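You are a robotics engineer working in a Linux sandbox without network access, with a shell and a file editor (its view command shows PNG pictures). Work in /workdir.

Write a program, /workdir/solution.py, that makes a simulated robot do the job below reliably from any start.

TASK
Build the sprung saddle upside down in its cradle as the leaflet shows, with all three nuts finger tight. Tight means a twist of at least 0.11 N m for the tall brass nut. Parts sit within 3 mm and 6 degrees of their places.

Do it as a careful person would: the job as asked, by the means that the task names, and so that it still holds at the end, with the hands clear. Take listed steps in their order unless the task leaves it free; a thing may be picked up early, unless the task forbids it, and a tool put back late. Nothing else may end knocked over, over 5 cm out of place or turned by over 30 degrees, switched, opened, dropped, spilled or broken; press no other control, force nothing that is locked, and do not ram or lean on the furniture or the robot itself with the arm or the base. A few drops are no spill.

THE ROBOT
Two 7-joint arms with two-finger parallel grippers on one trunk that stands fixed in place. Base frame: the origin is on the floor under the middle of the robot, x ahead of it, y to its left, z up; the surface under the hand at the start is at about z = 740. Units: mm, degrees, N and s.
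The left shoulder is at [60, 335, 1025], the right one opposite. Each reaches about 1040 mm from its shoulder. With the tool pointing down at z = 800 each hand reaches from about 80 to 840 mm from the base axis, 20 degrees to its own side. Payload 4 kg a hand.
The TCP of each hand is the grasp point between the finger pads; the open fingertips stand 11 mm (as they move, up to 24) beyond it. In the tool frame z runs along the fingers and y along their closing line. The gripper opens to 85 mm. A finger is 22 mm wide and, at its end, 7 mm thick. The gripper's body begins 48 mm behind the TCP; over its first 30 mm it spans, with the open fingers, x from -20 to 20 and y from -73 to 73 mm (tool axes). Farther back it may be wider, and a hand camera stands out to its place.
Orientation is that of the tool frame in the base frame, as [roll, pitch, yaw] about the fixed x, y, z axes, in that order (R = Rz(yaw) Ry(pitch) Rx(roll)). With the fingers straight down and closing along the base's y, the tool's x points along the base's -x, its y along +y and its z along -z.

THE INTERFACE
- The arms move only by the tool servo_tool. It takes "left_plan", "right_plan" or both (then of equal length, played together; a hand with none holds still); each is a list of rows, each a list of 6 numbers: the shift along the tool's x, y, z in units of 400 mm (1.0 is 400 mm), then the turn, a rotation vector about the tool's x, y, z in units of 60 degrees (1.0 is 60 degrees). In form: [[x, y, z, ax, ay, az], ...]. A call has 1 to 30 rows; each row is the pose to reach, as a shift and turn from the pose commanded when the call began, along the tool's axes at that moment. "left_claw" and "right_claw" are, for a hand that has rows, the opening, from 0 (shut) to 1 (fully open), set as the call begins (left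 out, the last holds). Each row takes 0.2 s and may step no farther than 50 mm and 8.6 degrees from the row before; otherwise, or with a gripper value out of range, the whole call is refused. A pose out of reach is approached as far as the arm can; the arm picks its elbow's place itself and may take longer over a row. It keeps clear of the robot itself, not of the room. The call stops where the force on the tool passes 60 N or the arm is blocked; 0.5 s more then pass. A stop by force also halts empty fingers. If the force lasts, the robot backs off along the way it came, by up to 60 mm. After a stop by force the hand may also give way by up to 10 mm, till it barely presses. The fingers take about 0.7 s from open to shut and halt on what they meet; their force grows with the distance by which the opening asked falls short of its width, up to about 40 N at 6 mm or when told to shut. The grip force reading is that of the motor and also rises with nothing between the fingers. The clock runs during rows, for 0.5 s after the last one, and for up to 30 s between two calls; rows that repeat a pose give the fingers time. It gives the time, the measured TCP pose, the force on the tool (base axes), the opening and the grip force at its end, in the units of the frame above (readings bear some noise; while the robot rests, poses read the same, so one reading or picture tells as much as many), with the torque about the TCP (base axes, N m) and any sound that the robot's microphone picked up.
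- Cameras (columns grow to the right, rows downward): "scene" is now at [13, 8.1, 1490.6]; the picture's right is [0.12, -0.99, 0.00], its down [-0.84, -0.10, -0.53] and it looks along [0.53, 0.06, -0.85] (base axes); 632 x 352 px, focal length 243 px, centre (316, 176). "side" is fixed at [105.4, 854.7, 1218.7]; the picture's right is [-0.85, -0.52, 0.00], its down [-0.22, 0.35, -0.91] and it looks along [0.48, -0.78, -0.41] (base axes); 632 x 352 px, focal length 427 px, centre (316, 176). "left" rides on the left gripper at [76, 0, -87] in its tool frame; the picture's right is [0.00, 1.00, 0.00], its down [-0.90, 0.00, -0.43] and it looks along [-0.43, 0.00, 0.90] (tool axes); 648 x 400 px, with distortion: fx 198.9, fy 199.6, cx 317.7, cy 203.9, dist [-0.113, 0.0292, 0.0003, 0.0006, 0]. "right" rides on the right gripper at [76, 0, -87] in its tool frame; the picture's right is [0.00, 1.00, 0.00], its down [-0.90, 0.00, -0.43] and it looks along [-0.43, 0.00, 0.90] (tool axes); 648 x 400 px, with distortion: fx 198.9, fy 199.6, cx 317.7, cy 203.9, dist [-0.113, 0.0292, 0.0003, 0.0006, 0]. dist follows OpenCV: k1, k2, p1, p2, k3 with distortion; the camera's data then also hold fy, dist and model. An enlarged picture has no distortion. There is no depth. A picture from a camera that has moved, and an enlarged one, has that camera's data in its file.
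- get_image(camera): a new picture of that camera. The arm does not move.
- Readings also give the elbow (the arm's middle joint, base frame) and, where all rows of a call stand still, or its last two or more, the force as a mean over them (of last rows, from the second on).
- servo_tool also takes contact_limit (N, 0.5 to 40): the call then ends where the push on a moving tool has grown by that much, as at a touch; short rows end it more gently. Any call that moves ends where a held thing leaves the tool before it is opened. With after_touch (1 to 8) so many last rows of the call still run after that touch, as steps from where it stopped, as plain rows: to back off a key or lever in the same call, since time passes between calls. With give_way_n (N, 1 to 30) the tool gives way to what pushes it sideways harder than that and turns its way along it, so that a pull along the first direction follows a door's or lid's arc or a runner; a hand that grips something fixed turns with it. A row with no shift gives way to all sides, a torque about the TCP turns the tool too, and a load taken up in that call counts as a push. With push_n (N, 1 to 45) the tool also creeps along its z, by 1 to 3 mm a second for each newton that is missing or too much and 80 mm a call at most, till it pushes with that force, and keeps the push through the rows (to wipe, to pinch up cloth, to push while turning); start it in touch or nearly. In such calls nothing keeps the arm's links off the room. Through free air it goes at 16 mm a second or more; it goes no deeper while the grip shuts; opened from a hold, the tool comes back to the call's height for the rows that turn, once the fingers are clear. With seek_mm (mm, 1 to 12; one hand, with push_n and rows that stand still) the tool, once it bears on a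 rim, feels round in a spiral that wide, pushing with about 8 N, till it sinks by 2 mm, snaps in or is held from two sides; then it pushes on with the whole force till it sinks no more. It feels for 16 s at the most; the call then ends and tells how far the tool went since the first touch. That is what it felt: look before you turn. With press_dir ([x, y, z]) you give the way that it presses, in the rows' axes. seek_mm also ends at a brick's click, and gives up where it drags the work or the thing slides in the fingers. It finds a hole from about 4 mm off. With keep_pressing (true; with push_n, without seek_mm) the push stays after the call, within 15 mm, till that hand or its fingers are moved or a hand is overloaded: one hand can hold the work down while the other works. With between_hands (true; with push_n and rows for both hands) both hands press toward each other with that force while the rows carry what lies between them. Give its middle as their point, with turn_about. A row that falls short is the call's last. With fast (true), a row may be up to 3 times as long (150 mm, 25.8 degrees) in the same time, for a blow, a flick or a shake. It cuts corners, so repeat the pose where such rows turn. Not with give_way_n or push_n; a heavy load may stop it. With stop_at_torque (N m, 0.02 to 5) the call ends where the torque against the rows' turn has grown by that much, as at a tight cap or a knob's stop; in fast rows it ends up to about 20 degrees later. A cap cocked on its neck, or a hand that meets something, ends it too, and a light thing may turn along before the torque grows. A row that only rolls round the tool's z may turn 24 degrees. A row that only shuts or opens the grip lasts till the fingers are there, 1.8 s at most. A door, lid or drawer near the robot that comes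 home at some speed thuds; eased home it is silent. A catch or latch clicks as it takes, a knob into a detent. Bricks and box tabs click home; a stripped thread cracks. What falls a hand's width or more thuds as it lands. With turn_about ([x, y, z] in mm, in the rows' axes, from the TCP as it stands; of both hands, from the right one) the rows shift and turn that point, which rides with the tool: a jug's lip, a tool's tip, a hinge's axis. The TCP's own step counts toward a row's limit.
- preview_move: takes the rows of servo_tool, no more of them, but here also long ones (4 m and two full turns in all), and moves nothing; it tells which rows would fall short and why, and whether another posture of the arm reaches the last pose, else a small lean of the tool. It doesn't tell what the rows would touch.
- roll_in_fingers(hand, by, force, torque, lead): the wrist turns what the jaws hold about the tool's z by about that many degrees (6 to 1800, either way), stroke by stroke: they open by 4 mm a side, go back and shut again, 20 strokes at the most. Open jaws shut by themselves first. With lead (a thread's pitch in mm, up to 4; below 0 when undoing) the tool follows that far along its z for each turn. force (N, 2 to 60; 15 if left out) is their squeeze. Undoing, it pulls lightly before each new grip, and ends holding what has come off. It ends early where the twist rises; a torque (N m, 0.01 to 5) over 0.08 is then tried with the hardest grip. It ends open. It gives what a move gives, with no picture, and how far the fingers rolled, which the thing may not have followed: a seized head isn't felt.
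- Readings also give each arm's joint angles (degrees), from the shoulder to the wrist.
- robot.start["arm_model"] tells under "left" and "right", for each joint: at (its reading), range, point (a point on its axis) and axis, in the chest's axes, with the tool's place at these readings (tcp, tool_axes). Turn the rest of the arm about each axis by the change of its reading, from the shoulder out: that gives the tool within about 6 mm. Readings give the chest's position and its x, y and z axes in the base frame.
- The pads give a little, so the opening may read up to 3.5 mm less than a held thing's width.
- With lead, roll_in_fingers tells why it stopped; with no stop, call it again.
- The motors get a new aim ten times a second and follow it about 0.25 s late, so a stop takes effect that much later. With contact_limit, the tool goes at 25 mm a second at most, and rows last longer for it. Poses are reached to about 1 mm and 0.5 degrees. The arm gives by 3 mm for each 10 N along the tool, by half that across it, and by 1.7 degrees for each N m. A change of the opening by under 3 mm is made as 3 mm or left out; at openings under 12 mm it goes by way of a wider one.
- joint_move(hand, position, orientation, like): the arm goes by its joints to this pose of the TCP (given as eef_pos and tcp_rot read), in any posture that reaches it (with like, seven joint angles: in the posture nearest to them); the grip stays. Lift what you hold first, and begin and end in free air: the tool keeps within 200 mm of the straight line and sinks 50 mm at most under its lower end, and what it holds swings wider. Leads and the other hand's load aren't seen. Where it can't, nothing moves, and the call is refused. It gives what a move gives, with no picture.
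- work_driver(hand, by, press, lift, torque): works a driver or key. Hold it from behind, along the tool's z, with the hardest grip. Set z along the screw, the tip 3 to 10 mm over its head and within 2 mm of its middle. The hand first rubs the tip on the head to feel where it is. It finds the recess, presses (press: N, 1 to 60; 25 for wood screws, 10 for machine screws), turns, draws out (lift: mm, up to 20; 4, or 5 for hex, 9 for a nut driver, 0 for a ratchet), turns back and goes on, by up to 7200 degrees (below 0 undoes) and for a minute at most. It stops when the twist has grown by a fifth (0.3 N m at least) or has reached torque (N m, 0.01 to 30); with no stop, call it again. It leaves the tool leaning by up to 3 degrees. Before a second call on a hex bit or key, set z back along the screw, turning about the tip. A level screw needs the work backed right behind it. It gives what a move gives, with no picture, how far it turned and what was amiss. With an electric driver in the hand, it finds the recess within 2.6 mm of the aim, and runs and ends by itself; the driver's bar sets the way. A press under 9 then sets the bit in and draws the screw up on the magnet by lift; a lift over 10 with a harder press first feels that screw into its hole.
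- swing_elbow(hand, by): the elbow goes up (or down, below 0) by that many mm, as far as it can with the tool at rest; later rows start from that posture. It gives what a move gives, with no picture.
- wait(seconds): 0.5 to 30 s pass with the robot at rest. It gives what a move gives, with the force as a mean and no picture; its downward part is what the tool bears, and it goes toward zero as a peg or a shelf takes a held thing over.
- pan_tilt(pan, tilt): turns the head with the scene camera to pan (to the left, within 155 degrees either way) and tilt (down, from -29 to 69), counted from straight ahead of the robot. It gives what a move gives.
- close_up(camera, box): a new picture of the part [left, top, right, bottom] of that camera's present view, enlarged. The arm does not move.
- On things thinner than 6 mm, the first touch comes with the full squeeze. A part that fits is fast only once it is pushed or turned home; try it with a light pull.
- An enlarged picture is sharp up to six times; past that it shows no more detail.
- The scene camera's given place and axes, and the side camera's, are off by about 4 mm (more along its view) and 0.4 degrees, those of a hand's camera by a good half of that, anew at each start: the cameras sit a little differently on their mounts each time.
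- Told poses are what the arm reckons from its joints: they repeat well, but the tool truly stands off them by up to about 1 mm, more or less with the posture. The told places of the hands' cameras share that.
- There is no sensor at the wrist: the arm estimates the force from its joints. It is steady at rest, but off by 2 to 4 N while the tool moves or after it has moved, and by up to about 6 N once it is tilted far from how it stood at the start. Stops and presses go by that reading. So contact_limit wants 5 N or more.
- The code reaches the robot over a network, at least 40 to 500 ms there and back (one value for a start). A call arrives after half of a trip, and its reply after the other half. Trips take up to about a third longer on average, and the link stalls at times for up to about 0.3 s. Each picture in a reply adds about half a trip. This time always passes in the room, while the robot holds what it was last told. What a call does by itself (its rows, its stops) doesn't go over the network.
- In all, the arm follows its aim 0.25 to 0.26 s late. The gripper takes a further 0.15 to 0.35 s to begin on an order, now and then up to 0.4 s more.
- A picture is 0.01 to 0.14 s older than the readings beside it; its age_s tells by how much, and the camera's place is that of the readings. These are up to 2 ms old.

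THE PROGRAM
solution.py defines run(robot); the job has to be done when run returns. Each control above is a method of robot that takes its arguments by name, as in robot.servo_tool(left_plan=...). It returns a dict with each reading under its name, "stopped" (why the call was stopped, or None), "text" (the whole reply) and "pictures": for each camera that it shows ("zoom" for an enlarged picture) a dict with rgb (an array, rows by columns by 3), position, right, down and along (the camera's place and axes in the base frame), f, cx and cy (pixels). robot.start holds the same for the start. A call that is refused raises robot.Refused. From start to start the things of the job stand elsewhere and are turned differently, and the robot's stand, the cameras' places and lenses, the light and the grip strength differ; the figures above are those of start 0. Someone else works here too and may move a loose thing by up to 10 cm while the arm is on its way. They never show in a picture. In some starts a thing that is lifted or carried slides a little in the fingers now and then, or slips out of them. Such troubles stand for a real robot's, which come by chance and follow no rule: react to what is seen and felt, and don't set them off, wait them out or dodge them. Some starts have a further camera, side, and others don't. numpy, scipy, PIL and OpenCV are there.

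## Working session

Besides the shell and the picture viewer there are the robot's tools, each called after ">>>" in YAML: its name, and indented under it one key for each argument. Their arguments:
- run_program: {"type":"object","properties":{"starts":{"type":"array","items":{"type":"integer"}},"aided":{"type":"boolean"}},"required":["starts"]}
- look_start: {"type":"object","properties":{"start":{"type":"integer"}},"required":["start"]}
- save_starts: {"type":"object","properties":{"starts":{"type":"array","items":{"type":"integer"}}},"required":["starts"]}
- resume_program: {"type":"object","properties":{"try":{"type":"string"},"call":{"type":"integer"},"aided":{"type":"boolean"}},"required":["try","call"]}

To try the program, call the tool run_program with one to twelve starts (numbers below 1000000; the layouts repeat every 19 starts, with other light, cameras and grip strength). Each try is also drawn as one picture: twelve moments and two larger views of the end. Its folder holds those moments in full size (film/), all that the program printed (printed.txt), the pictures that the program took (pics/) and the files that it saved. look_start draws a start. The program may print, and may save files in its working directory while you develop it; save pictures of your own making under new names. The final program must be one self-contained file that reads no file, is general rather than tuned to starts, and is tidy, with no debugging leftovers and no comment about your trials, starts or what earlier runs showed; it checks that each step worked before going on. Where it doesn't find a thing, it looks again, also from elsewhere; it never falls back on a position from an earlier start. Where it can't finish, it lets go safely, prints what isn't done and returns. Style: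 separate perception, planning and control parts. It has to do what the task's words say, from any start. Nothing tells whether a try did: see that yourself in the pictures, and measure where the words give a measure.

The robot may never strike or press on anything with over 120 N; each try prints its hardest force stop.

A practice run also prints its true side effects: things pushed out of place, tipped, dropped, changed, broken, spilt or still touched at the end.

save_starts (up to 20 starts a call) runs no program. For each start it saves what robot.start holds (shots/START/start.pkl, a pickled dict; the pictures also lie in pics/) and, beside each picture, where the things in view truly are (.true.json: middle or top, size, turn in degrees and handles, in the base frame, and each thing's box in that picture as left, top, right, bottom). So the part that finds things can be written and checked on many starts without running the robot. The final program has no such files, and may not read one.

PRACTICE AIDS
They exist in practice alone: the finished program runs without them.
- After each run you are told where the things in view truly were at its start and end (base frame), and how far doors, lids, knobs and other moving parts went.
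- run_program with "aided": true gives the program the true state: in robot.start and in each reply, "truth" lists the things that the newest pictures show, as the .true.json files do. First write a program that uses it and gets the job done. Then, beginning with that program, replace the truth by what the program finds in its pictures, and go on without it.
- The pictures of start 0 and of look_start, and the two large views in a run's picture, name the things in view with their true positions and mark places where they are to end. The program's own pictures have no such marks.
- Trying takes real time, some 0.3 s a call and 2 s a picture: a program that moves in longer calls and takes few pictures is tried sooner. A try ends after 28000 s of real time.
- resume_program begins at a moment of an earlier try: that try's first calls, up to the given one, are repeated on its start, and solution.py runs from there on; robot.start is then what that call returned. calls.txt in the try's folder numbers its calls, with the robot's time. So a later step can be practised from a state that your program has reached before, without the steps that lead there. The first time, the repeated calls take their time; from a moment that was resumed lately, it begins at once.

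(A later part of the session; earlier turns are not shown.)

```bash
cd /workdir; cat src/h_job.py
```

```text
# ======================================================================================
# The job: getting about and looking round
# ======================================================================================


class Pilot:
    """Takes the arms from pose to pose without touching anything; one works while the other waits."""

    def __init__(self, rig):
        self.rig, self.scene = rig, None
        self.working = rig.arms["right"]
        for arm in rig.arms.values():
            arm.unwind()

    def fees(self):
        """What it costs to choose each arm next."""
        return {side: float(arm is not self.working) for side, arm in self.rig.arms.items()}

    def travel(self, arm, end, opening=None, load=None):
        if arm is not self.working:
            self.park()
            self.working = arm
        route = plan_route(arm.side, arm.at, end, arm.roll, max(arm.opening, opening or 0), load,
                           self.scene, Obstacles(self.scene))
        if route is None:
            raise Hitch(f"the {arm.side} arm has no clear way", end)
        arm.fly(route, 40 if load is None else 22, opening)
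        if arm.error(end) > 4:
            arm.settle(end, 4)

    def park(self):
        arm = self.working
        home = parking(arm.side)
        if arm.error(home) > 20:
            with contextlib.suppress(Hitch):
                self.travel(arm, home)
        if arm.error(home) > 20 or np.abs(arm.reading("joint angles") - PARKED_JOINTS).max() > 75:
            arm.unwind()


class Scout:
    """Points the cameras and keeps the scene up to date."""

    LOOKING_OPENING = 50

    def __init__(self, pilot):
        self.pilot, self.rig, self.head = pilot, pilot.rig, pilot.rig.head
        self.scene = pilot.scene = Scene(self.find_board())
        self.scene.leaflet = find_leaflet(self.board_view(), self.scene.board).at
        for side in ("left", "right"):
            self.calibrate(self.rig.arms[side])
        pilot.park()
        view = self.board_view()
        self.head.mount = remount(view, find_board_again(view, self.scene.board, True).at, self.scene.board)
        self.scene.leaflet = find_leaflet(self.board_view(), self.scene.board).at

    def find_board(self):
        for pan, tilt in ((0, 55), (20, 50), (-20, 50)):
            fit = find_board(self.head.turn_to(pan, tilt))
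            if fit.score > 0.3:
                return fit.at
        raise Hitch("the job board is nowhere to be seen")

    def board_view(self):
        return self.head.look(carry(self.scene.board, (150, 0, 60)), 330)

    def track_board(self):
        """Finds the saddle anew if the board has been pushed."""
        self.pilot.park()
        fit = find_board_again(self.board_view(), self.scene.board, False)
        board = fit.at if fit.score > 0.45 else self.find_board()
        if np.linalg.norm(carry(board, STUD_TIPS) - carry(self.scene.board, STUD_TIPS), axis=1).max() > 4:
            self.scene.move_board(board)
            self.calibrate(self.pilot.working)

    def calibrate(self, arm):
        """Finds how a hand's camera sits, and with that the saddle's exact pose."""
        middle, views = carry(self.scene.board, (30, -20, 55)), []
        for yaws in ((-100, -70), (0, 30, -30), (100, 70), (-45, -130), (45, 130)):
            _, tools = plan_views(arm.side, arm.mount, middle, 250, [(18, 0)], Obstacles(self.scene), yaws)
            if tools:
                self.pilot.travel(arm, tools[0], self.LOOKING_OPENING)
                views.append(arm.look(middle, 140))
            if len(views) >= 3:
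                pads = arm.look(carry(arm.at, (5, 0, 5)), 45)
                pads.screens = []
                mount, _ = find_pads(pads, arm.opening)
                for view in views:
                    view.mount = mount
                mount, fit = find_saddle(views, self.scene.board, [(pads, Body(pad_edges(arm.opening), arm.at))])
                if fit.score > 0.45:
                    arm.mount = mount
                    self.scene.move_board(fit.at)
                    return
        raise Hitch(f"the {arm.side} camera does not make out the saddle")

    def hand_views(self, target, distance, directions, radius):
        """Views of a point from the hand that gets there most easily."""
        obstacles, options = Obstacles(self.scene), []
        for side, fee in self.pilot.fees().items():
            cost, tools = plan_views(side, self.rig.arms[side].mount, target, distance, directions, obstacles)
            options.append((cost + fee, side, tools))
        _, side, tools = min(options, key=lambda option: option[0])
        arm, views = self.rig.arms[side], []
        for tool in tools or ():
            self.pilot.travel(arm, tool, self.LOOKING_OPENING)
            views.append(arm.look(target, radius))
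        return views

    def survey(self):
        """Looks over the whole table with the head."""
        self.pilot.park()
        tiles = itertools.product((-80, 170), (-555, -185, 185, 555))
        views = [self.head.look(carry(self.scene.board, (x, y, 10)), 125) for x, y in tiles]
        spot_parts(views, self.scene)

    def inspect(self, part):
        """Looks at a part from near by; one that is not there after all is struck off."""
        kind = part.kind
        views = self.hand_views(part.at[:3, 3], 240, [(25, 22), (5, -22)], 50)
        fit = locate(views, self.scene, part, 16) if views else Fit(part.at, 0.0)
        if fit.score > kind.least_score:
            part.at, part.located = fit.at, True
        else:
            self.scene.loose.remove(part)
            self.scene.mistaken.append(part)

    def search(self, kind, near):
        """Looks until a part of this kind is found: with the head, then with the hands outward from a point."""
        def found():
            for part in self.scene.parts(kind):
                if not part.located:
                    self.inspect(part)
            return bool(self.scene.parts(kind))

        for _ in range(2):
            self.survey()
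            if found():
                return True
        spots = [carry(self.scene.board, (x, y, 20)) for x in (-90, 70, 230) for y in range(-560, 561, 160)]
        for spot in sorted(spots, key=lambda spot: np.linalg.norm(spot - near)):
            views = self.hand_views(spot, 300, [(12, 0)], 125)
            if views:
                spot_parts(views, self.scene)
                if found():
                    return True
        return False

    def look_at_stud(self, step):
        """The part that sits on the studs of this step, or None."""
        kind, place = step.kind, self.scene.board @ step.place
        middle, part = carry(place, kind.middle), None
        others = [Body(STUDS, self.scene.board), *self.scene.neighbours(middle)]
        for aside in (32, -32):
            for view in self.hand_views(middle, 170 + kind.radius, [(12, aside)], kind.radius + 15):
                fit = find_fitted(view, kind, place, 14, others)
                if fit.score > kind.least_score and abs(fit.at[2, 3] - place[2, 3]) < 2.5:
                    return Part(kind, fit.at, located=True)
                if fit.score > 1.3 * kind.least_score:
                    part = Part(kind, fit.at, located=True, perch=step)
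        return part


# ======================================================================================
# The job: handling the parts
# ======================================================================================


class Hold:
    """A part between the fingers of an arm."""

    def __init__(self, arm, part):
        self.arm, self.kind, self.pick = arm, part.kind, arm.at
        self.opening = arm.opening
        self.at = inverse(arm.at) @ part.at
        self.at[1, 3] -= carry(self.at, self.kind.grip)[1]
        self.seen = self.look(self.at, np.cross(Z, arm.at[:3, 1]))
        if not self.kind.keyed:
            self.at = pose(self.seen[:3, 3], self.at[:3, :3] if part.tilt < 2 else self.seen[:3, :3])

    @property
    def load(self):
        return carry(self.at, self.kind.rim[::3])

    @property
    def kept(self):
        return abs(self.arm.opening - self.opening) < 4 and self.arm.reading("grip_force") > 10

    def look(self, expected, along):
        """The part's pose in the tool frame, as the hand's camera sees it."""
        kind, at = self.kind, self.arm.at @ expected
        view = self.arm.look(carry(at, (-40, 0, 0) if kind is FRAME else (0, 0, 0)), min(kind.radius + 6, 100))
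        fit = find_held(view, kind, at, along)
        if fit.score < 0.7 * kind.least_score:
            raise Hitch(f"the {kind.name} is not between the fingers as it should be")
        return inverse(self.arm.at) @ fit.at

    def check(self):
        """Takes note if the part has slid in the fingers."""
        if not self.kept:
            raise Hitch(f"the {self.kind.name} has left the fingers")
        seen = self.look(self.seen, -Z)
        slide = seen @ inverse(self.seen)
        if np.abs(carry(slide, self.load) - self.load).max() > 1:
            self.at, self.seen = slide @ self.at, seen


class Fitter:
    """Takes parts up, and stands them on the board or fits them on their studs."""

    def __init__(self, pilot):
        self.pilot, self.rig, self.scene = pilot, pilot.rig, pilot.scene
        self.hold = None

    def reach(self, part, plan):
        """Brings the open fingers round a part."""
        arm, kind = self.rig.arms[plan.side], part.kind
        self.pilot.travel(arm, backed(plan.pick, APPROACH), plan.opening)
        view = arm.look(carry(part.at, kind.middle), kind.radius + 8)
        fit = find_again(view, part, self.scene.neighbours(part.at[:3, 3], without=part))
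        if fit.score < kind.least_score:
            raise Hitch(f"the {kind.name} is no longer where it was")
        if kind.flats or part.tilt > 2:
            pick = fit.at @ inverse(part.at) @ plan.pick
        else:
            pick = shifted(plan.pick, fit.at[:3, 3] - part.at[:3, 3])
        part.at = fit.at
        arm.glide(backed(pick, 22))
        arm.settle(backed(pick, 22), 0.9)
        if arm.move(pick, 5, contact_limit=10) and arm.error(pick) > 2:
            raise Hitch(f"the fingers met something on their way to the {kind.name}", pick)
        return arm

    def take(self, part, plan):
        arm, kind = self.reach(part, plan), part.kind
        arm.set_opening(0)
        if not -4 < arm.opening - kind.width < 3:
            raise Hitch(f"the fingers did not close on the {kind.name}", plan.pick)
        self.hold = Hold(arm, part)
        self.scene.loose.remove(part)
        arm.glide(shifted(arm.aim, Z * (headroom(part.perch) + 5 if part.perch else 30)), 8)
        return self.hold

    def let_go(self, rise):
        arm, kind = self.hold.arm, self.hold.kind
        self.hold = None
        arm.set_opening(kind.width + 10)
        arm.glide(backed(arm.aim, 25))
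        arm.glide(shifted(arm.aim, rise * Z))

    def stand(self, part, plan):
        """Moves a part to a clear spot of the board."""
        goal = plan.put @ inverse(plan.pick) @ part.at
        hold = self.take(part, plan)
        self.pilot.travel(hold.arm, shifted(plan.put, 30 * Z), load=hold.load)
        hold.check()
        lowest = carry(plan.put, hold.load)[:, 2].min()
        put = shifted(plan.put, Z * max(0, self.scene.board[2, 3] - lowest))
        hold.arm.move(put, 5, contact_limit=8)
        self.let_go(30)
        self.scene.loose.append(Part(part.kind, pose(goal[:3, 3])))

    def bring_over(self, hold, step, put):
        """Brings the held part just over its studs; gives the tool's pose with the part in its place."""
        arm, scene = hold.arm, self.scene
        obstacles = Obstacles(scene)
        post = raised_clear(lookout(put, step), hold.opening, hold.load, obstacles)
        self.pilot.travel(arm, post, load=hold.load)
        hold.check()
        tips = carry(scene.board, STUD_TIPS[list(step.studs[:2])])
        others = [Body(hold.kind.hull or hold.kind.solids, arm.at @ hold.at), *scene.neighbours(tips.mean(0))]
        fit = find_studs([arm.look(tip - 5 * Z, 20) for tip in tips], scene.board, step.studs[:2], others)
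        if fit.score < 0.3:
            raise Hitch("the studs are not where they were", post)
        scene.move_board(fit.at)
        goal = scene.board @ step.place
        if not hold.kind.keyed:
            now = (arm.at @ hold.at)[:3, :3]
            goal = pose(goal[:3, 3], swing(now[:, 2] * np.sign(now[2, 2]), Z) @ now)
        put = goal @ inverse(hold.at)
        over = shifted(put, Z * (headroom(step) + 3))
        arm.glide(shifted(over, Z * max(6, post[2, 3] - over[2, 3])))
        arm.glide(over)
        arm.settle(over, 0.7)
        return put

    def lower(self, hold, end, press, stride):
        """Slides the held part down its stud; where it catches, it is felt into the hole."""
        arm = hold.arm
        for _ in range(4):
            arm.move(shifted(end, -press * Z), stride, contact_limit=10)
            if not hold.kept:
                raise Hitch(f"the {hold.kind.name} has left the fingers")
            if arm.at[2, 3] < end[2, 3] + 1.7:
                return
            arm.seek()
            end = shifted(end, (arm.at[:3, 3] - end[:3, 3]) * (1, 1, 0))
        raise Hitch(f"the {hold.kind.name} does not go down its stud")

    def fit(self, part, step, plan):
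        if step.kind is NUT and part.perch:
            arm = self.reach(part, plan)
            self.scene.loose.remove(part)
            self.screw(arm, step)
            return
        hold = self.take(part, plan)
        rise = 2 if step.kind is NUT else headroom(step)
        put = self.bring_over(hold, step, shifted(plan.put, Z * (rise - plan.drop)))
        if step.kind is NUT:
            self.lower(hold, shifted(put, Z * (headroom(step) - 2.5)), 1.5, 1)
            self.hold = None
            self.screw(hold.arm, step)
        else:
            self.lower(hold, shifted(put, Z * plan.drop), 0 if plan.drop else 2, 4)
            self.let_go(headroom(step))

    def screw(self, arm, step):
        """Runs down the nut that sits on a stud, until two rolls in a row end at the tightening torque."""
        place = self.scene.board @ step.place
        others = self.scene.neighbours(place[:3, 3])
        lowest = place[2, 3] - 0.5 + fingertip(NUT.width)
        turns, tight = 2.0, 0
        for _ in range(9):
            reply = arm.work("roll_in_fingers", hand=arm.side, by=360 * turns, lead=THREAD_PITCH, torque=TIGHTENING_TORQUE)
            tight = tight + 1 if "twist" in (reply["stopped"] or "") or "too hard" in (reply["stopped"] or "") else 0
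            fit = find_fitted(arm.look(place[:3, 3] + 3 * Z, 22), NUT, place, 11, others)
            left = fit.at[2, 3] - place[2, 3]
            if fit.score < NUT.least_score or tight == 2:
                break
            turns = float(np.clip(left / THREAD_PITCH + 1.5, 1.5, 2.5))
            arm.glide(pose((*place[:2, 3], lowest + turns * THREAD_PITCH), swing(arm.at[:3, 2], -Z) @ arm.at[:3, :3]))
        arm.glide(shifted(arm.aim, 45 * Z))
        if tight < 2 or left > 3:
            raise Hitch("the nut does not get tight on its seat")

    def back_off(self):
        """Frees the working hand; a part that it still holds goes back to where it was taken."""
        arm, hold = self.pilot.working, self.hold
        if hold and hold.kept:
            arm.glide(shifted(arm.at, Z * np.clip(self.scene.board[2, 3] + 130 - carry(arm.at, hold.load)[:, 2].min(), 0, 90)))
            self.pilot.travel(arm, shifted(hold.pick, 30 * Z), load=hold.load)
            arm.move(hold.pick, 5, contact_limit=8)
            self.let_go(30)
        else:
            self.hold = None
            arm.set_opening(max(arm.opening + 8, hold.opening + 8 if hold else 0))
            arm.move(backed(arm.aim, 40), 15)


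# ======================================================================================
# The job: step by step through the leaflet
# ======================================================================================

THREAD_PITCH, TIGHTENING_TORQUE = 1.25, 0.2


class Builder:
    """Works through the steps, and takes stock anew whenever one goes wrong."""

    MOST_TRIES = 24

    def __init__(self, pilot, todo):
        self.pilot, self.todo = pilot, todo
        self.scout = Scout(pilot)
        self.scene, self.fitter = pilot.scene, Fitter(pilot)
        self.last_seen = self.scene.board[:3, 3]

    def build(self):
        tries, trouble = collections.Counter(), None
        while self.todo:
            step = self.todo[0]
            tries[step] += 1
            if tries[step] > self.MOST_TRIES:
                raise Stuck(f"the {step} has failed too often")
            try:
                trouble = self.recover(step, trouble) if trouble else self.advance(step)
            except Hitch as hitch:
                print(f"{step}: {hitch}")
                trouble = hitch

    def advance(self, step):
        """Fits the step's part, or first does what is needed to get at it."""
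        scene, fees = self.scene, self.pilot.fees
        if not scene.parts(step.kind) and not self.scout.search(step.kind, self.last_seen):
            raise Stuck(f"no {step.kind.name} is to be found")
        part = min(scene.parts(step.kind), key=lambda part: (not part.perch, not part.located, part.tilt))
        step = part.perch or step
        for other in list(scene.loose):
            if not other.located and np.linalg.norm(other.at[:3, 3] - part.at[:3, 3]) < 80:
                self.scout.inspect(other)
        if part not in scene.loose:
            return
        plan = plan_fitting(scene, part, step, fees()) if part.tilt < 3 else None
        if plan:
            self.fitter.fit(part, step, plan)
            seen = self.scout.look_at_stud(step)
            if not seen or seen.perch:
                raise Hitch(f"the {step.kind.name} is not seen in its place")
            self.tick_off(step)
            return
        plan = plan_standing(scene, part, step, fees())
        if not plan:
            raise Hitch(f"the fingers cannot get at the {step.kind.name}")
        self.fitter.stand(part, plan)

    def tick_off(self, step):
        self.todo.remove(step)
        self.scene.fitted.append(Part(step.kind, self.scene.board @ step.place, located=True))
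        self.scene.shunned.clear()

    def recover(self, step, hitch):
        """Frees the hand, and looks where everything is now."""
        scene = self.scene
        self.last_seen = self.pilot.working.at[:3, 3]
        if hitch.tool is not None:
            scene.shunned.append(hitch.tool)
        self.fitter.back_off()
        astray = scene.missing(step.kind) or any(part.perch for part in scene.loose)
        scene.loose.clear()
        scene.mistaken.clear()
        self.scout.track_board()
        for other in [other for other in self.todo if astray and other.kind is step.kind]:
            part = self.scout.look_at_stud(other)
            if part and (part.perch or part.kind is NUT):
                scene.loose.append(Part(part.kind, part.at, located=True, perch=other))
            elif part:
                self.tick_off(other)
        self.scout.survey()

    def leave(self):
        """Lets go of what is still held, and takes the hands away."""
        with contextlib.suppress(Hitch):
            if self.todo:
                self.fitter.back_off()
        with contextlib.suppress(Hitch):
            self.pilot.park()


def run(robot):
    todo, builder = list(STEPS), None
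    try:
        builder = Builder(Pilot(Rig(robot)), todo)
        builder.build()
    except (Hitch, Stuck) as trouble:
        print(f"Giving up: {trouble}")
    if builder:
        builder.leave()
    print("Not done: " + "; ".join(map(str, todo)) if todo else "The saddle is built and its three nuts are tight.")
```

```bash
cd /workdir; cat src/c_fit.py src/d_scene.py src/d_tparts.py
```

```text
# ======================================================================================
# Perception: pictures, and fitting the edges of a model to them
# ======================================================================================


def told_pose(picture):
    axes = np.stack([picture["right"], picture["down"], picture["along"]], 1)
    return pose(picture["position"], Rotation.from_matrix(axes).as_matrix())


class View:
    """An undistorted picture from a camera that sits on a mount on its carrier (tool or head)."""

    BINS = 12

    def __init__(self, picture, carrier, mount, screens=()):
        self.rgb = picture["rgb"]
        self.f, self.centre = picture["f"], np.array([picture["cx"], picture["cy"]]) - 0.5
        self.carrier, self.mount, self.screens = carrier, mount, list(screens)
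        tones = cv2.GaussianBlur(np.log(self.rgb.astype(np.float32) + 30), (0, 0), 1.0)
        grey = tones.mean(2, keepdims=True)
        tones = grey + 2 * (tones - grey)
        self.slopes = [cv2.Sobel(tones, cv2.CV_32F, *order, scale=1 / 8) for order in ((1, 0), (0, 1))]
        self.grain = max(0.004, 3 * float(np.median(np.linalg.norm(self.slopes[0], axis=2))))
        self._maps = {}

    @property
    def at(self):
        return self.carrier @ self.mount

    @property
    def eye(self):
        return self.at[:3, 3]

    def pixels(self, points):
        local = carry(inverse(self.at), points)
        return self.f * local[..., :2] / np.maximum(local[..., 2:], 1.0) + self.centre

    def rays(self, pixels):
        flat = (np.asarray(pixels, float) - self.centre) / self.f
        return unit(np.concatenate([flat, np.ones_like(flat[..., :1])], -1)) @ self.at[:3, :3].T

    def on_level(self, pixels, z):
        rays = self.rays(pixels)
        return self.eye + rays * ((z - self.eye[2]) / rays[..., 2:])

    def inside(self, pixels, margin=3):
        return ((pixels >= margin) & (pixels < np.array(self.rgb.shape[1::-1]) - 1 - margin)).all(-1)

    def mm_per_pixel(self, point):
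        return carry(inverse(self.at), point)[2] / self.f

    def outline(self, body, step, others=()):
        """Visible edge points of a body, their pixels and their normals in the picture."""
        points, tangents = body.outline(self.eye, step, [*self.screens, *others])
        pixels = self.pixels(points)
        along = self.pixels(points + 0.1 * tangents) - pixels
        keep = self.inside(pixels) & (np.linalg.norm(along, axis=1) * self.mm_per_pixel(body.at[:3, 3]) > 0.025)
        return points[keep], pixels[keep], unit(along[keep])[:, ::-1] * [1, -1]

    def silhouette(self, bodies, margin=0):
        """The pixels that these bodies cover, with so many pixels more all round."""
        mask = np.zeros(self.rgb.shape[:2], np.uint8)
        for body in bodies:
            for solid in body.solids:
                for piece in solid.convex_pieces():
                    points = carry(body.at, piece)
                    points = points[carry(inverse(self.at), points)[:, 2] > 20]
                    if len(points) > 2:
                        cv2.fillConvexPoly(mask, cv2.convexHull(self.pixels(points).round().astype(np.int32)), 1)
        kernel = cv2.getStructuringElement(cv2.MORPH_ELLIPSE, (2 * abs(margin) + 1,) * 2)
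        return (cv2.dilate if margin > 0 else cv2.erode)(mask, kernel) > 0

    def strength(self, across, along):
        """From 0 to 1: how plainly the slopes across and along a line speak for an edge on it."""
        clear = np.maximum(np.linalg.norm(across, axis=-1) - 1.5 * np.linalg.norm(along, axis=-1), 0)
        return clear ** 2 / (clear ** 2 + (2 * self.grain) ** 2)

    def edge_maps(self, slack):
        """For each direction of the normal, the strength of edges within slack pixels."""
        if slack not in self._maps:
            gx, gy = self.slopes
            maps = []
            for a in np.arange(self.BINS) * math.pi / self.BINS:
                cos, sin = np.float32(math.cos(a)), np.float32(math.sin(a))
                edges = self.strength(gx * cos + gy * sin, gy * cos - gx * sin)
                edges = cv2.dilate(cv2.blur(edges, (3, 3)), np.ones((2 * slack + 1,) * 2, np.uint8))
                maps.append(cv2.blur(edges, (slack | 1,) * 2))
            self._maps[slack] = np.array(maps)
        return self._maps[slack]

    def nearest_edges(self, pixels, normals, reach):
        """Offset along each normal to the likeliest edge within reach pixels, and its strength."""
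        steps = np.arange(-math.ceil(reach) - 1, math.ceil(reach) + 2, dtype=float)
        tangents = normals[:, ::-1] * [1, -1]
        line = pixels[:, None] + steps[:, None] * normals[:, None]
        gx, gy = (sum(cv2.remap(slope, (line + side * tangents[:, None]).astype(np.float32), None,
                                cv2.INTER_LINEAR) for side in (-1.5, 0, 1.5)) / 3 for slope in self.slopes)
        nx, ny = normals[:, None, :1], normals[:, None, 1:]
        across = gx * nx + gy * ny
        size = np.linalg.norm(across, axis=2)
        strength = self.strength(across, gy * nx - gx * ny)[:, 1:-1]
        before, here, after = size[:, :-2], size[:, 1:-1], size[:, 2:]
        peak = (here >= before) & (here > after)
        offsets = steps[1:-1] + np.clip(0.5 * (before - after) / np.minimum(before - 2 * here + after, -1e-9), -0.5, 0.5)
        best = (peak * strength * here ** 0.25 / (1 + (2 * offsets / reach) ** 2)).argmax(1)
        rows = np.arange(len(best))
        return offsets[rows, best], (peak * strength)[rows, best]


@dataclass
class Fit:
    at: np.ndarray
    score: float


def sample_step(views, solids, at, count):
    """The spacing that puts about so many points on the edges that one view shows."""
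    points, _ = Body(solids, at).outline(views[0].eye, 2.0)
    return float(np.clip(2.0 * len(points) / count, 0.3, 25.0))


def edge_scores(views, body, shifts, spacing, step, others):
    """For each shift of a body, the share of its outline that lies near edges in the views."""
    total, count = np.zeros(len(shifts)), 0
    for view in views:
        points, _, normals = view.outline(body, step, others)
        slack = max(1, round(0.5 * spacing / view.mm_per_pixel(body.at[:3, 3])))
        bins = np.round(np.arctan2(normals[:, 1], normals[:, 0]) / math.pi * View.BINS).astype(int) % View.BINS
        pixels = np.round(view.pixels(points + shifts[:, None])).astype(int)
        inside = view.inside(pixels, 0)
        pixels[~inside] = 0
        total += (view.edge_maps(slack)[bins, pixels[..., 1], pixels[..., 0]] * inside).sum(1)
        count += len(points)
    return total / (count + 10)


def search(views, solids, guesses, shifts, others=(), keep=3):
    """Tries every guessed pose at every shift, and gives the best few."""
    spacing = np.sort(np.linalg.norm(shifts - shifts[len(shifts) // 2], axis=1))[1]
    step = sample_step(views, solids, guesses[0], 110)
    found = []
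    for guess in guesses:
        scores = edge_scores(views, Body(solids, guess), shifts, spacing, step, others)
        for _ in range(keep):
            best = scores.argmax()
            found.append(Fit(shifted(guess, shifts[best]), scores[best]))
            scores[np.linalg.norm(shifts - shifts[best], axis=1) < 2.5 * spacing] = 0
    return sorted(found, key=lambda fit: -fit.score)[:keep]


def edge_equations(view, body, step, reach, others):
    """Per edge point: its offset in mm, how a shift and turn of the body changes that, its weight."""
    points, pixels, normals = view.outline(body, step, others)
    if not len(points):
        return points, np.zeros(0), np.zeros((0, 3)), np.zeros(0)
    scale = view.mm_per_pixel(body.at[:3, 3])
    reach = max(reach / scale, 2.0)
    offsets, strength = view.nearest_edges(pixels, normals, reach)
    local = carry(inverse(view.at), points)
    slope = np.column_stack([normals, -(normals * local[:, :2]).sum(1) / local[:, 2]])
    slope = (slope * view.f * scale / local[:, 2:]) @ view.at[:3, :3].T
    return points, offsets * scale, slope, strength / (1 + (3 * offsets / reach) ** 2) ** 2


def motion_rows(points, slope, frame):
    """How the offsets change with a shift (mm) along and a turn (degrees) about a frame's axes."""
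    axes = frame[:3, :3]
    return np.hstack([slope @ axes, np.cross(points - frame[:3, 3], slope) @ axes * math.pi / 180])


EDGE_NOISE = 0.4


def refine(views, solids, guess, doubt, others=(), reaches=(2.0, 2.0, 1.2, 1.2, 0.7, 0.7, 0.5, 0.5), axes=None):
    """Moves a model onto the edges; doubt tells how far it may shift along and turn about the axes."""
    axes = np.eye(3) if axes is None else axes
    stiffness = np.diag(1 / np.square(doubt))
    step = sample_step(views, solids, guess, 300)
    change, at, score = np.zeros(6), guess, 0.0
    for reach in reaches:
        normal, pull, weights = stiffness.copy(), -stiffness @ change, []
        for view in views:
            points, offsets, slope, weight = edge_equations(view, Body(solids, at), step, reach, others)
            rows = motion_rows(points, slope, pose(at[:3, 3], axes))
            normal += rows.T @ (rows * weight[:, None]) / EDGE_NOISE ** 2
            pull += rows.T @ (offsets * weight) / EDGE_NOISE ** 2
            weights.append(np.sqrt(weight))
        change += np.linalg.solve(normal, pull)
        at = pose(guess[:3, 3] + axes @ change[:3], turn(axes @ change[3:]) @ guess[:3, :3])
        weights = np.concatenate(weights)
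        score = weights.sum() / (len(weights) + 10)
    return Fit(at, float(score))


def calibrate(views, solids, guess, doubt, known, reach):
    """Finds a camera's mount from views of a model at rest and from (view, body) pairs whose
    body stands at a known pose. Gives the mount and the model's fit."""
    stiffness = np.diag(1 / np.square([*doubt, 3, 3, 3, 0.3, 0.3, 0.3]))
    first = views[0].mount
    change, at, mount, score = np.zeros(12), guess, first, 0.0
    for share in (1, 1, 0.8, 0.8, 0.6, 0.6, 0.5, 0.5, 0.4, 0.4):
        normal, pull, weights = stiffness.copy(), -stiffness @ change, []
        for view, body in [*((view, None) for view in views), *known]:
            view.mount = mount
            scale = view.mm_per_pixel((body.at if body else at)[:3, 3])
            points, offsets, slope, weight = edge_equations(
                view, body or Body(solids, at), max(1.0, 2 * scale), reach * share * scale, ())
            rows = np.hstack([motion_rows(points, slope, pose(at[:3, 3])) * (body is None),
                              -motion_rows(points, slope, view.at)])
            normal += rows.T @ (rows * weight[:, None]) / scale ** 2
            pull += rows.T @ (offsets * weight) / scale ** 2
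            weights += [] if body else [np.sqrt(weight)]
        change += np.linalg.solve(normal, pull)
        at = pose(guess[:3, 3] + change[:3], turn(change[3:6]) @ guess[:3, :3])
        mount = first @ pose(change[6:9], turn(change[9:]))
        score = np.concatenate(weights).mean()
    return mount, Fit(at, float(score))


def remount(view, seen, true):
    """The camera's mount at which a body that it sees at one pose would stand at its true pose."""
    return inverse(view.carrier) @ true @ inverse(seen) @ view.at


def grid(reach, spacing, axes=(X, Y)):
    """Shifts that fill a line, a disc or a ball, the null shift in the middle."""
    steps = np.arange(-(reach // spacing), reach // spacing + 1) * spacing
    shifts = np.array(list(itertools.product(steps, repeat=len(axes)))) @ np.array(axes)
    return shifts[np.linalg.norm(shifts, axis=1) <= reach + 1e-6]
# ======================================================================================
# Perception: where the board, the saddle and the parts are
# ======================================================================================


@dataclass(eq=False)
class Part:
    kind: Kind
    at: np.ndarray
    located: bool = False   # seen from near by, not only from afar
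    perch: Step = None      # the step on whose stud it has come to rest short of its place

    @property
    def envelope(self):
        return Body(self.kind.hull or self.kind.solids, self.at)

    @property
    def tilt(self):
        return angle(self.at[:3, 2], Z)


class Scene:
    """What is known of the table at present."""

    def __init__(self, board):
        self.board = board
        self.leaflet = None
        self.loose, self.fitted = [], []
        self.mistaken = []      # parts that seemed to be there from afar, but not from near by
        self.shunned = []       # tool poses that did not work out

    def move_board(self, at):
        for part in self.fitted:
            part.at = at @ inverse(self.board) @ part.at
        self.board = at

    def missing(self, kind):
        """How many parts of a kind are neither fitted nor known to lie somewhere."""
        return sum(step.kind is kind for step in STEPS) - sum(part.kind is kind for part in self.loose + self.fitted)

    def fixtures(self):
        bodies = [Body([TABLE], self.board, 1.0), Body([SLAB], self.board, 1.0),
                  Body(SHELL, self.board, 1.0), *(Body([stud], self.board) for stud in STUDS),
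                  *(Body([solid], self.board, 1.5) for solid in CRADLE + PEDESTALS),
                  *(Body([wall], self.board, 25.0) for wall in WALLS)]
        if self.leaflet is not None:
            bodies.append(Body([LEAFLET_STAND], self.leaflet, 18.0))
        return bodies

    def bodies(self, without=None):
        return self.fixtures() + [
            Body(part.kind.hull or part.kind.solids, part.at, 0.5 if part in self.fitted else 3.0 if part.located else 8.0)
            for part in self.loose + self.fitted if part is not without]

    def parts(self, kind):
        return [part for part in self.loose if part.kind is kind]

    def neighbours(self, point, without=None):
        """The bodies that may hide something near a point."""
        return [part.envelope for part in self.loose + self.fitted
                if part is not without and part.located and np.linalg.norm(part.at[:3, 3] - point) < 130]


def find_pads(view, opening):
    """The mount of a hand's camera as its own finger pads tell it, and how well they match."""
    solids = pad_edges(opening)
    guess = search([view], solids, [view.carrier], grid(7, 1, (X, Y, Z)))[0]
    fit = refine([view], solids, guess.at, (2, 2, 2, 0.2, 0.2, 0.2), reaches=(1, 1, 0.7, 0.7, 0.5, 0.5))
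    return remount(view, fit.at, view.carrier), fit.score


def find_saddle(views, guess, pads):
    """The saddle's pose and the camera's mount, from views all round and views of the pads."""
    guesses = [guess @ pose(rotation=turn(Z, yaw)) for yaw in (-1.5, 0, 1.5)]
    rough = search(views, LANDMARKS, guesses, grid(18, 2, (X, Y, Z)))[0]
    return calibrate(views, LANDMARKS, rough.at, (3, 3, 3, 0.05, 0.05, 1), pads, 4)


def find_studs(views, board, studs, others):
    """The board's pose, made exact at these studs."""
    middle = STUD_TIPS[list(studs)].mean(0)
    solids = [solid for stud in studs for solid in stud_end(*STUD_TIPS[stud] - middle)]
    rough = search(views, solids, [board @ pose(middle)], grid(6, 0.5), others)[0]
    fit = refine(views, solids, rough.at, (2, 2, 0.1, 0.01, 0.01, 0.5 if len(studs) > 1 else 0.01),
                 others, reaches=(0.8, 0.8, 0.6, 0.5, 0.5))
    return Fit(fit.at @ pose(-middle), fit.score)


def find_again(view, part, others):
    """The exact pose of a part that still rests about where it was."""
    kind = part.kind
    rough = search([view], kind.solids, [part.at], grid(5, 0.5), others)[0]
    spin = 0.5 if kind.keyed or part.tilt > 0 else 5
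    return refine([view], kind.solids, rough.at, (2, 2, 0.01, 0.01, 0.01, spin), others, reaches=(1, 1, 0.7, 0.7, 0.5))


def find_fitted(view, kind, place, highest, others):
    """The pose of a part on its stud, at its place or up to so far over it."""
    guesses = [place @ pose(rotation=turn(Z, spin)) for spin in spins(kind)]
    shifts = np.array([aside + Z * z for aside in grid(0.7, 0.7) for z in np.arange(-2, highest, 0.7)])
    rough = search([view], kind.solids, guesses, shifts, others)[0]
    return refine([view], kind.solids, rough.at, (0.1, 0.1, 2, 0.3, 0.3, 0.3 if kind.keyed else 8), others,
                  reaches=(1.2, 1, 0.8, 0.8, 0.6))


def spins(kind):
    """The turns about its axis at which to look for a part."""
    return [0] if kind.keyed or not kind.period else np.arange(0, kind.period, 15 if kind is NUT else 40)


def find_held(view, kind, expected, along):
    """The pose of the part between the fingers. One picture does not tell its range, so it is
    taken to have shifted only along one direction, and turned only as the pads allow."""
    closing = view.carrier[:3, 1]
    along = unit(along - closing * (closing @ along))
    axes = np.column_stack([np.cross(closing, along), closing, along])
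    rough = search([view], kind.solids, [expected], grid(9, 0.75, (along,)))[0]
    return refine([view], kind.solids, rough.at, (0.01, 0.3, 2, 0.05, 2, 0.05), axes=axes,
                  reaches=(1.5, 1.2, 0.8, 0.8, 0.6, 0.6))


def find_board(view):
    """Roughly where the job board lies, from a view of the whole table."""
    guesses = [pose((500, 0, TABLE_HEIGHT + BOARD_THICKNESS), turn(Z, yaw)) for yaw in range(-24, 25, 2)]
    rough = search([view], BOARD_OUTLINE, guesses, grid(330, 8), keep=6)
    return max((refine([view], BOARD_OUTLINE, fit.at, (9, 9, 0.1, 0.01, 0.01, 2), reaches=(12, 9, 7, 7))
                for fit in rough), key=lambda fit: fit.score)


def find_board_again(view, board, freely):
    """The board's pose near where it was: slid on the table or, freely, moved in any way."""
    rough = search([view], BOARD_OUTLINE, [board], grid(20, 2))[0]
    doubt = (5, 5, 5, 0.3, 0.3, 0.6) if freely else (5, 5, 0.1, 0.01, 0.01, 0.6)
    return refine([view], BOARD_OUTLINE + RIVETS, rough.at, doubt, reaches=(8, 6, 4, 3, 3, 2, 2))


def find_leaflet(view, board):
    """Where the leaflet stands behind the board."""
    guesses = [board @ pose((210, 0, -BOARD_THICKNESS), turn(Z, yaw) @ turn(Y, LEAFLET_LEAN)) for yaw in range(-30, 31, 3)]
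    rough = search([view], [LEAFLET], guesses, grid(150, 6), keep=6)
    return max((refine([view], [LEAFLET], fit.at, (6, 6, 0.1, 0.01, 0.01, 2), reaches=(10, 8, 6, 6))
                for fit in rough), key=lambda fit: fit.score)
# ======================================================================================
# Perception: finding loose parts by their colour, and telling how they rest by their edges
# ======================================================================================


def height_map(solids):
    """The height of the board's solids over each square millimetre of the table."""
    heights = np.full((800, 1440), -BOARD_THICKNESS, np.float32)
    for solid in sorted(solids, key=lambda solid: solid.high):
        corners = (solid.convex_pieces()[0][:, 1::-1] + (720, 200)).round().astype(np.int32)
        cv2.fillConvexPoly(heights, cv2.convexHull(corners), float(solid.high))
    return cv2.erode(heights, np.ones((3, 3), np.uint8))


GROUNDS = height_map([SLAB]), height_map([SLAB, *CRADLE, *PEDESTALS, *SHELL])


def ground_level(board, points, ground):
    cells = carry(inverse(board), points)[..., :2].round().astype(int) + (200, 720)
    return board[2, 3] + ground[cells[..., 0].clip(0, 799), cells[..., 1].clip(0, 1439)]


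def rest_gap(board, kind, at, shifts, ground):
    """How far a part at this pose, shifted by each of the shifts, floats over the ground."""
    points = carry(at, kind.rim[::1 + len(kind.rim) // 90]) + shifts[:, None]
    return (points[..., 2] - ground_level(board, points, ground)).min(1)


def colours(view, scene):
    """Masks of the parts' colours, judged against the bare board or table in the same picture."""
    tones = np.log(cv2.GaussianBlur(view.rgb.astype(np.float32), (0, 0), 1.0) + 8)
    tints = np.dstack([tones[..., 0] - tones[..., 1], tones[..., 1] - tones[..., 2], tones[..., 1]])
    board = view.silhouette([Body([SLAB], scene.board)])
    hidden = view.silhouette([Body(SHELL, scene.board), Body([LEAFLET_STAND], scene.leaflet), *view.screens], 4)
    table = view.silhouette([Body([TABLE], scene.board)]) & ~board & ~hidden
    bare, tint = max((board & ~hidden, (0, 0, 0)), (table, (0.33, 0.24, 0.1)), key=lambda pair: pair[0].sum())
    red, yellow, light = np.moveaxis(tints - np.median(tints[bare] if bare.any() else tints[0], 0) + tint, 2, 0)
    grey = (red - yellow > 0.1) & (yellow < 0.13) & (red < 0.4)
    glints = np.abs(light - cv2.blur(light, (9, 9))) > 0.12
    return {"brass": (yellow - red > 0.07) & (yellow > 0.2), "orange": red > 0.52, "red": (red > 0.55) & (yellow < 0.35),
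            "pale": grey & (light > 0.1), "dark": grey & (light < -0.2),
            "chrome": (yellow < 0.17) & (red > 0.03) & (cv2.blur(glints.astype(np.float32), (7, 7)) > 0.15)}


def open_ground(view, scene):
    """The pixels in which a loose part would stand out against table, board or deck."""
    def covered(solids, margin_mm, at=scene.board):
        return view.silhouette([Body(solids, at)], round(margin_mm / view.mm_per_pixel(centre)))

    centre = view.on_level(np.array(view.rgb.shape[1::-1]) / 2, scene.board[2, 3])
    ground = covered([TABLE], 0, shifted(scene.board, 25 * Z)) & ~covered(SHELL + CRADLE + PEDESTALS, 4)
    return ((ground | covered(DECK_TOP, -9)) & ~covered(STUDS + RIVETS, 2) & ~covered([LEAFLET_STAND], 12, scene.leaflet)
            & ~view.silhouette(view.screens, 4))


def colour_patches(view, masks, scene, kind, known):
    """(share of colour, point) for the spots that have the colour of a part and show no known body."""
    mask = masks[kind.colour] & ~view.silhouette(known, 3)
    middle = view.on_level(np.array(mask.shape[::-1]) / 2, scene.board[2, 3])
    size = max(3, round(max(kind.width, 14) / view.mm_per_pixel(middle)))
    shares = cv2.GaussianBlur(mask.astype(np.float32), (0, 0), size / 3)
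    patches = []
    while shares.max() > 0.2 and len(patches) < 4:
        pixel = np.unravel_index(shares.argmax(), shares.shape)[::-1]
        for level in (DECK, 0, -BOARD_THICKNESS):
            point = view.on_level(pixel, scene.board[2, 3] + level + min(kind.width, kind.high - kind.low) / 2)
            if ground_level(scene.board, point, GROUNDS[1]) >= scene.board[2, 3] + level:
                break
        patches.append((float(shares.max()), point))
        cv2.circle(shares, tuple(map(int, pixel)), size, 0, -1)
    return patches


def attitudes(kind, leaning):
    """The rotations at which a part may rest on level ground or, with leaning, on an edge."""
    ends = (0,) if kind.two_ended else (0, 180)
    if leaning:
        tilts = [abs(end - tilt) for end in ends for tilt in (16, 32, 50, 70)]
    else:
        tilts = [*ends, 90] if kind.two_ended else ends
    rotations = []
    for tilt in tilts:
        count = {0: 1, 180: 1}.get(tilt, round(22 * math.sin(math.radians(tilt))) + 2)
        spins = (0,) if kind is not NUT else (0, 15, 30, 45) if tilt == 0 else (0,) if tilt == 90 else (0, 30)
        rotations += [turn(Z, (180 if tilt == 90 else 360) * k / count) @ turn(Y, tilt) @ turn(Z, spin)
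                      for k in range(count) for spin in spins]
    return rotations


def search_resting(views, scene, kind, rotations, around, reach, spacing, others, keep):
    """The best few of the poses at which the part rests on the ground near a point."""
    level = grid(reach, spacing)
    step = sample_step(views, kind.solids, pose(around), 90)
    found = []
    for rotation in rotations:
        guess = pose(around, rotation)
        gaps = [rest_gap(scene.board, kind, guess, level, ground) for ground in GROUNDS]
        shifts = np.vstack([level - Z * gaps[0][:, None], (level - Z * gaps[1][:, None])[gaps[1] < gaps[0] - 1]])
        scores = edge_scores(views, Body(kind.solids, guess), shifts, spacing, step, others)
        found.append(Fit(shifted(guess, shifts[scores.argmax()]), scores.max()))
    return sorted(found, key=lambda fit: -fit.score)[:keep]


def fit_freely(views, kind, guess, others):
    """Refines a rough pose in all directions; a spring is first turned to match its coils."""
    if kind is SPRING:
        for turns in ([Z * spin for spin in spins(kind)], [*grid(6, 4), 15 * Z, -15 * Z], grid(3, 2)):
            guesses = [guess @ pose(rotation=turn(by)) for by in turns]
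            guess = search(views, kind.solids, guesses, grid(3, 1.2, (X, Y, Z)), others)[0].at
    return refine(views, kind.solids, guess, (3, 3, 3, 8, 8, 12 if kind.period else 0.01), others, axes=guess[:3, :3],
                  reaches=(1.2, 0.8, 0.8) if kind is SPRING else (3, 2.5, 2, 2, 1.2, 1.2, 0.8, 0.8))


def fit_level(views, kind, guess, others):
    """Refines a rough pose at which the part rests flat on the ground."""
    if kind is SPRING:
        for turns in (spins(kind), (-20, -10, 0, 10, 20)):
            guesses = [guess @ pose(rotation=turn(Z, by)) for by in turns]
            guess = search(views, kind.solids, guesses, grid(3, 0.8), others)[0].at
    lying = abs(guess[2, 2]) < 0.5
    return refine(views, kind.solids, guess, (3, 3, 0.3, 0.01, 0.01, 12 if kind.period or lying else 0.01), others,
                  reaches=(1.2, 0.8, 0.8) if kind is SPRING else (3, 2.5, 2, 2, 1.2, 1.2, 0.8, 0.8))


def colour_share(view, scene, body, colour):
    """How much of a body's silhouette has this colour."""
    inside = view.silhouette([body], -1) & ~view.silhouette(view.screens)
    return (colours(view, scene)[colour] & inside).sum() / (inside.sum() + 1)


def locate(views, scene, part, reach):
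    """How a part rests near where it was last seen, from views of it from two sides."""
    kind, around = part.kind, part.at[:3, 3]
    others = scene.neighbours(around, without=part)

    def rough(leaning):
        return search_resting(views, scene, kind, attitudes(kind, leaning), around, reach, 1.5, others, 3)

    level = max((fit_level(views, kind, fit.at, others) for fit in rough(False)), key=lambda fit: fit.score)
    leaning = [fit_freely(views, kind, fit.at, others) for fit in rough(True) + [level]]
    leaning = [fit for fit in leaning if 0.1 < abs(fit.at[2, 2]) < 0.985 and fit.score > level.score + 0.02]
    best = max([level, *leaning], key=lambda fit: fit.score)
    if kind.two_ended and best.at[2, 2] < 0:
        best.at = best.at @ pose(rotation=turn(X, 180))
    return best


def best_view(views, point):
    """The view that has a point nearest to its middle."""
    return min(views, key=lambda view: np.abs(view.pixels(point) / view.rgb.shape[1::-1] - 0.5).max())


def spot_parts(views, scene):
    """Adds to the scene the missing parts that these views from afar show."""
    for kind, rest in RESTS:
        at = scene.board @ rest
        taken = any(np.linalg.norm(part.at[:3, 3] - at[:3, 3]) < 10 for part in scene.loose + scene.mistaken)
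        if scene.missing(kind) and not taken:
            if search([best_view(views, at[:3, 3])], kind.solids, [at], grid(4, 1))[0].score > 0.3:
                scene.loose.append(Part(kind, at, located=True))
    grounds = [open_ground(view, scene) for view in views]
    masks = [{colour: mask & ground for colour, mask in colours(view, scene).items()} for view, ground in zip(views, grounds)]
    for kind in (SPRING, BUFFER, CAP, SEAT, BUSH, NUT):
        if not scene.missing(kind):
            continue
        known = [part.envelope for part in scene.loose + scene.fitted]
        patches = [(share, point, view) for view, mask in zip(views, masks)
                   for share, point in colour_patches(view, mask, scene, kind, known)]
        sightings = []
        for share, point, view in sorted(patches, key=lambda patch: -patch[0])[:10]:
            fit = search_resting([view], scene, kind, attitudes(kind, False), point, 5 + kind.width / 4, 1.5, (), 1)[0]
            sightings.append(Fit(fit.at, share * fit.score))
        for sighting in sorted(sightings, key=lambda fit: -fit.score):
            rivals = scene.loose + [part for part in scene.mistaken if part.kind is kind]
            apart = all(np.linalg.norm(part.at[:3, 3] - sighting.at[:3, 3]) > 0.4 * (kind.width + part.kind.width)
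                        for part in rivals if not part.kind.keyed)
            if apart and scene.missing(kind) and sighting.score > 0.08:
                scene.loose.append(Part(kind, sighting.at))
```

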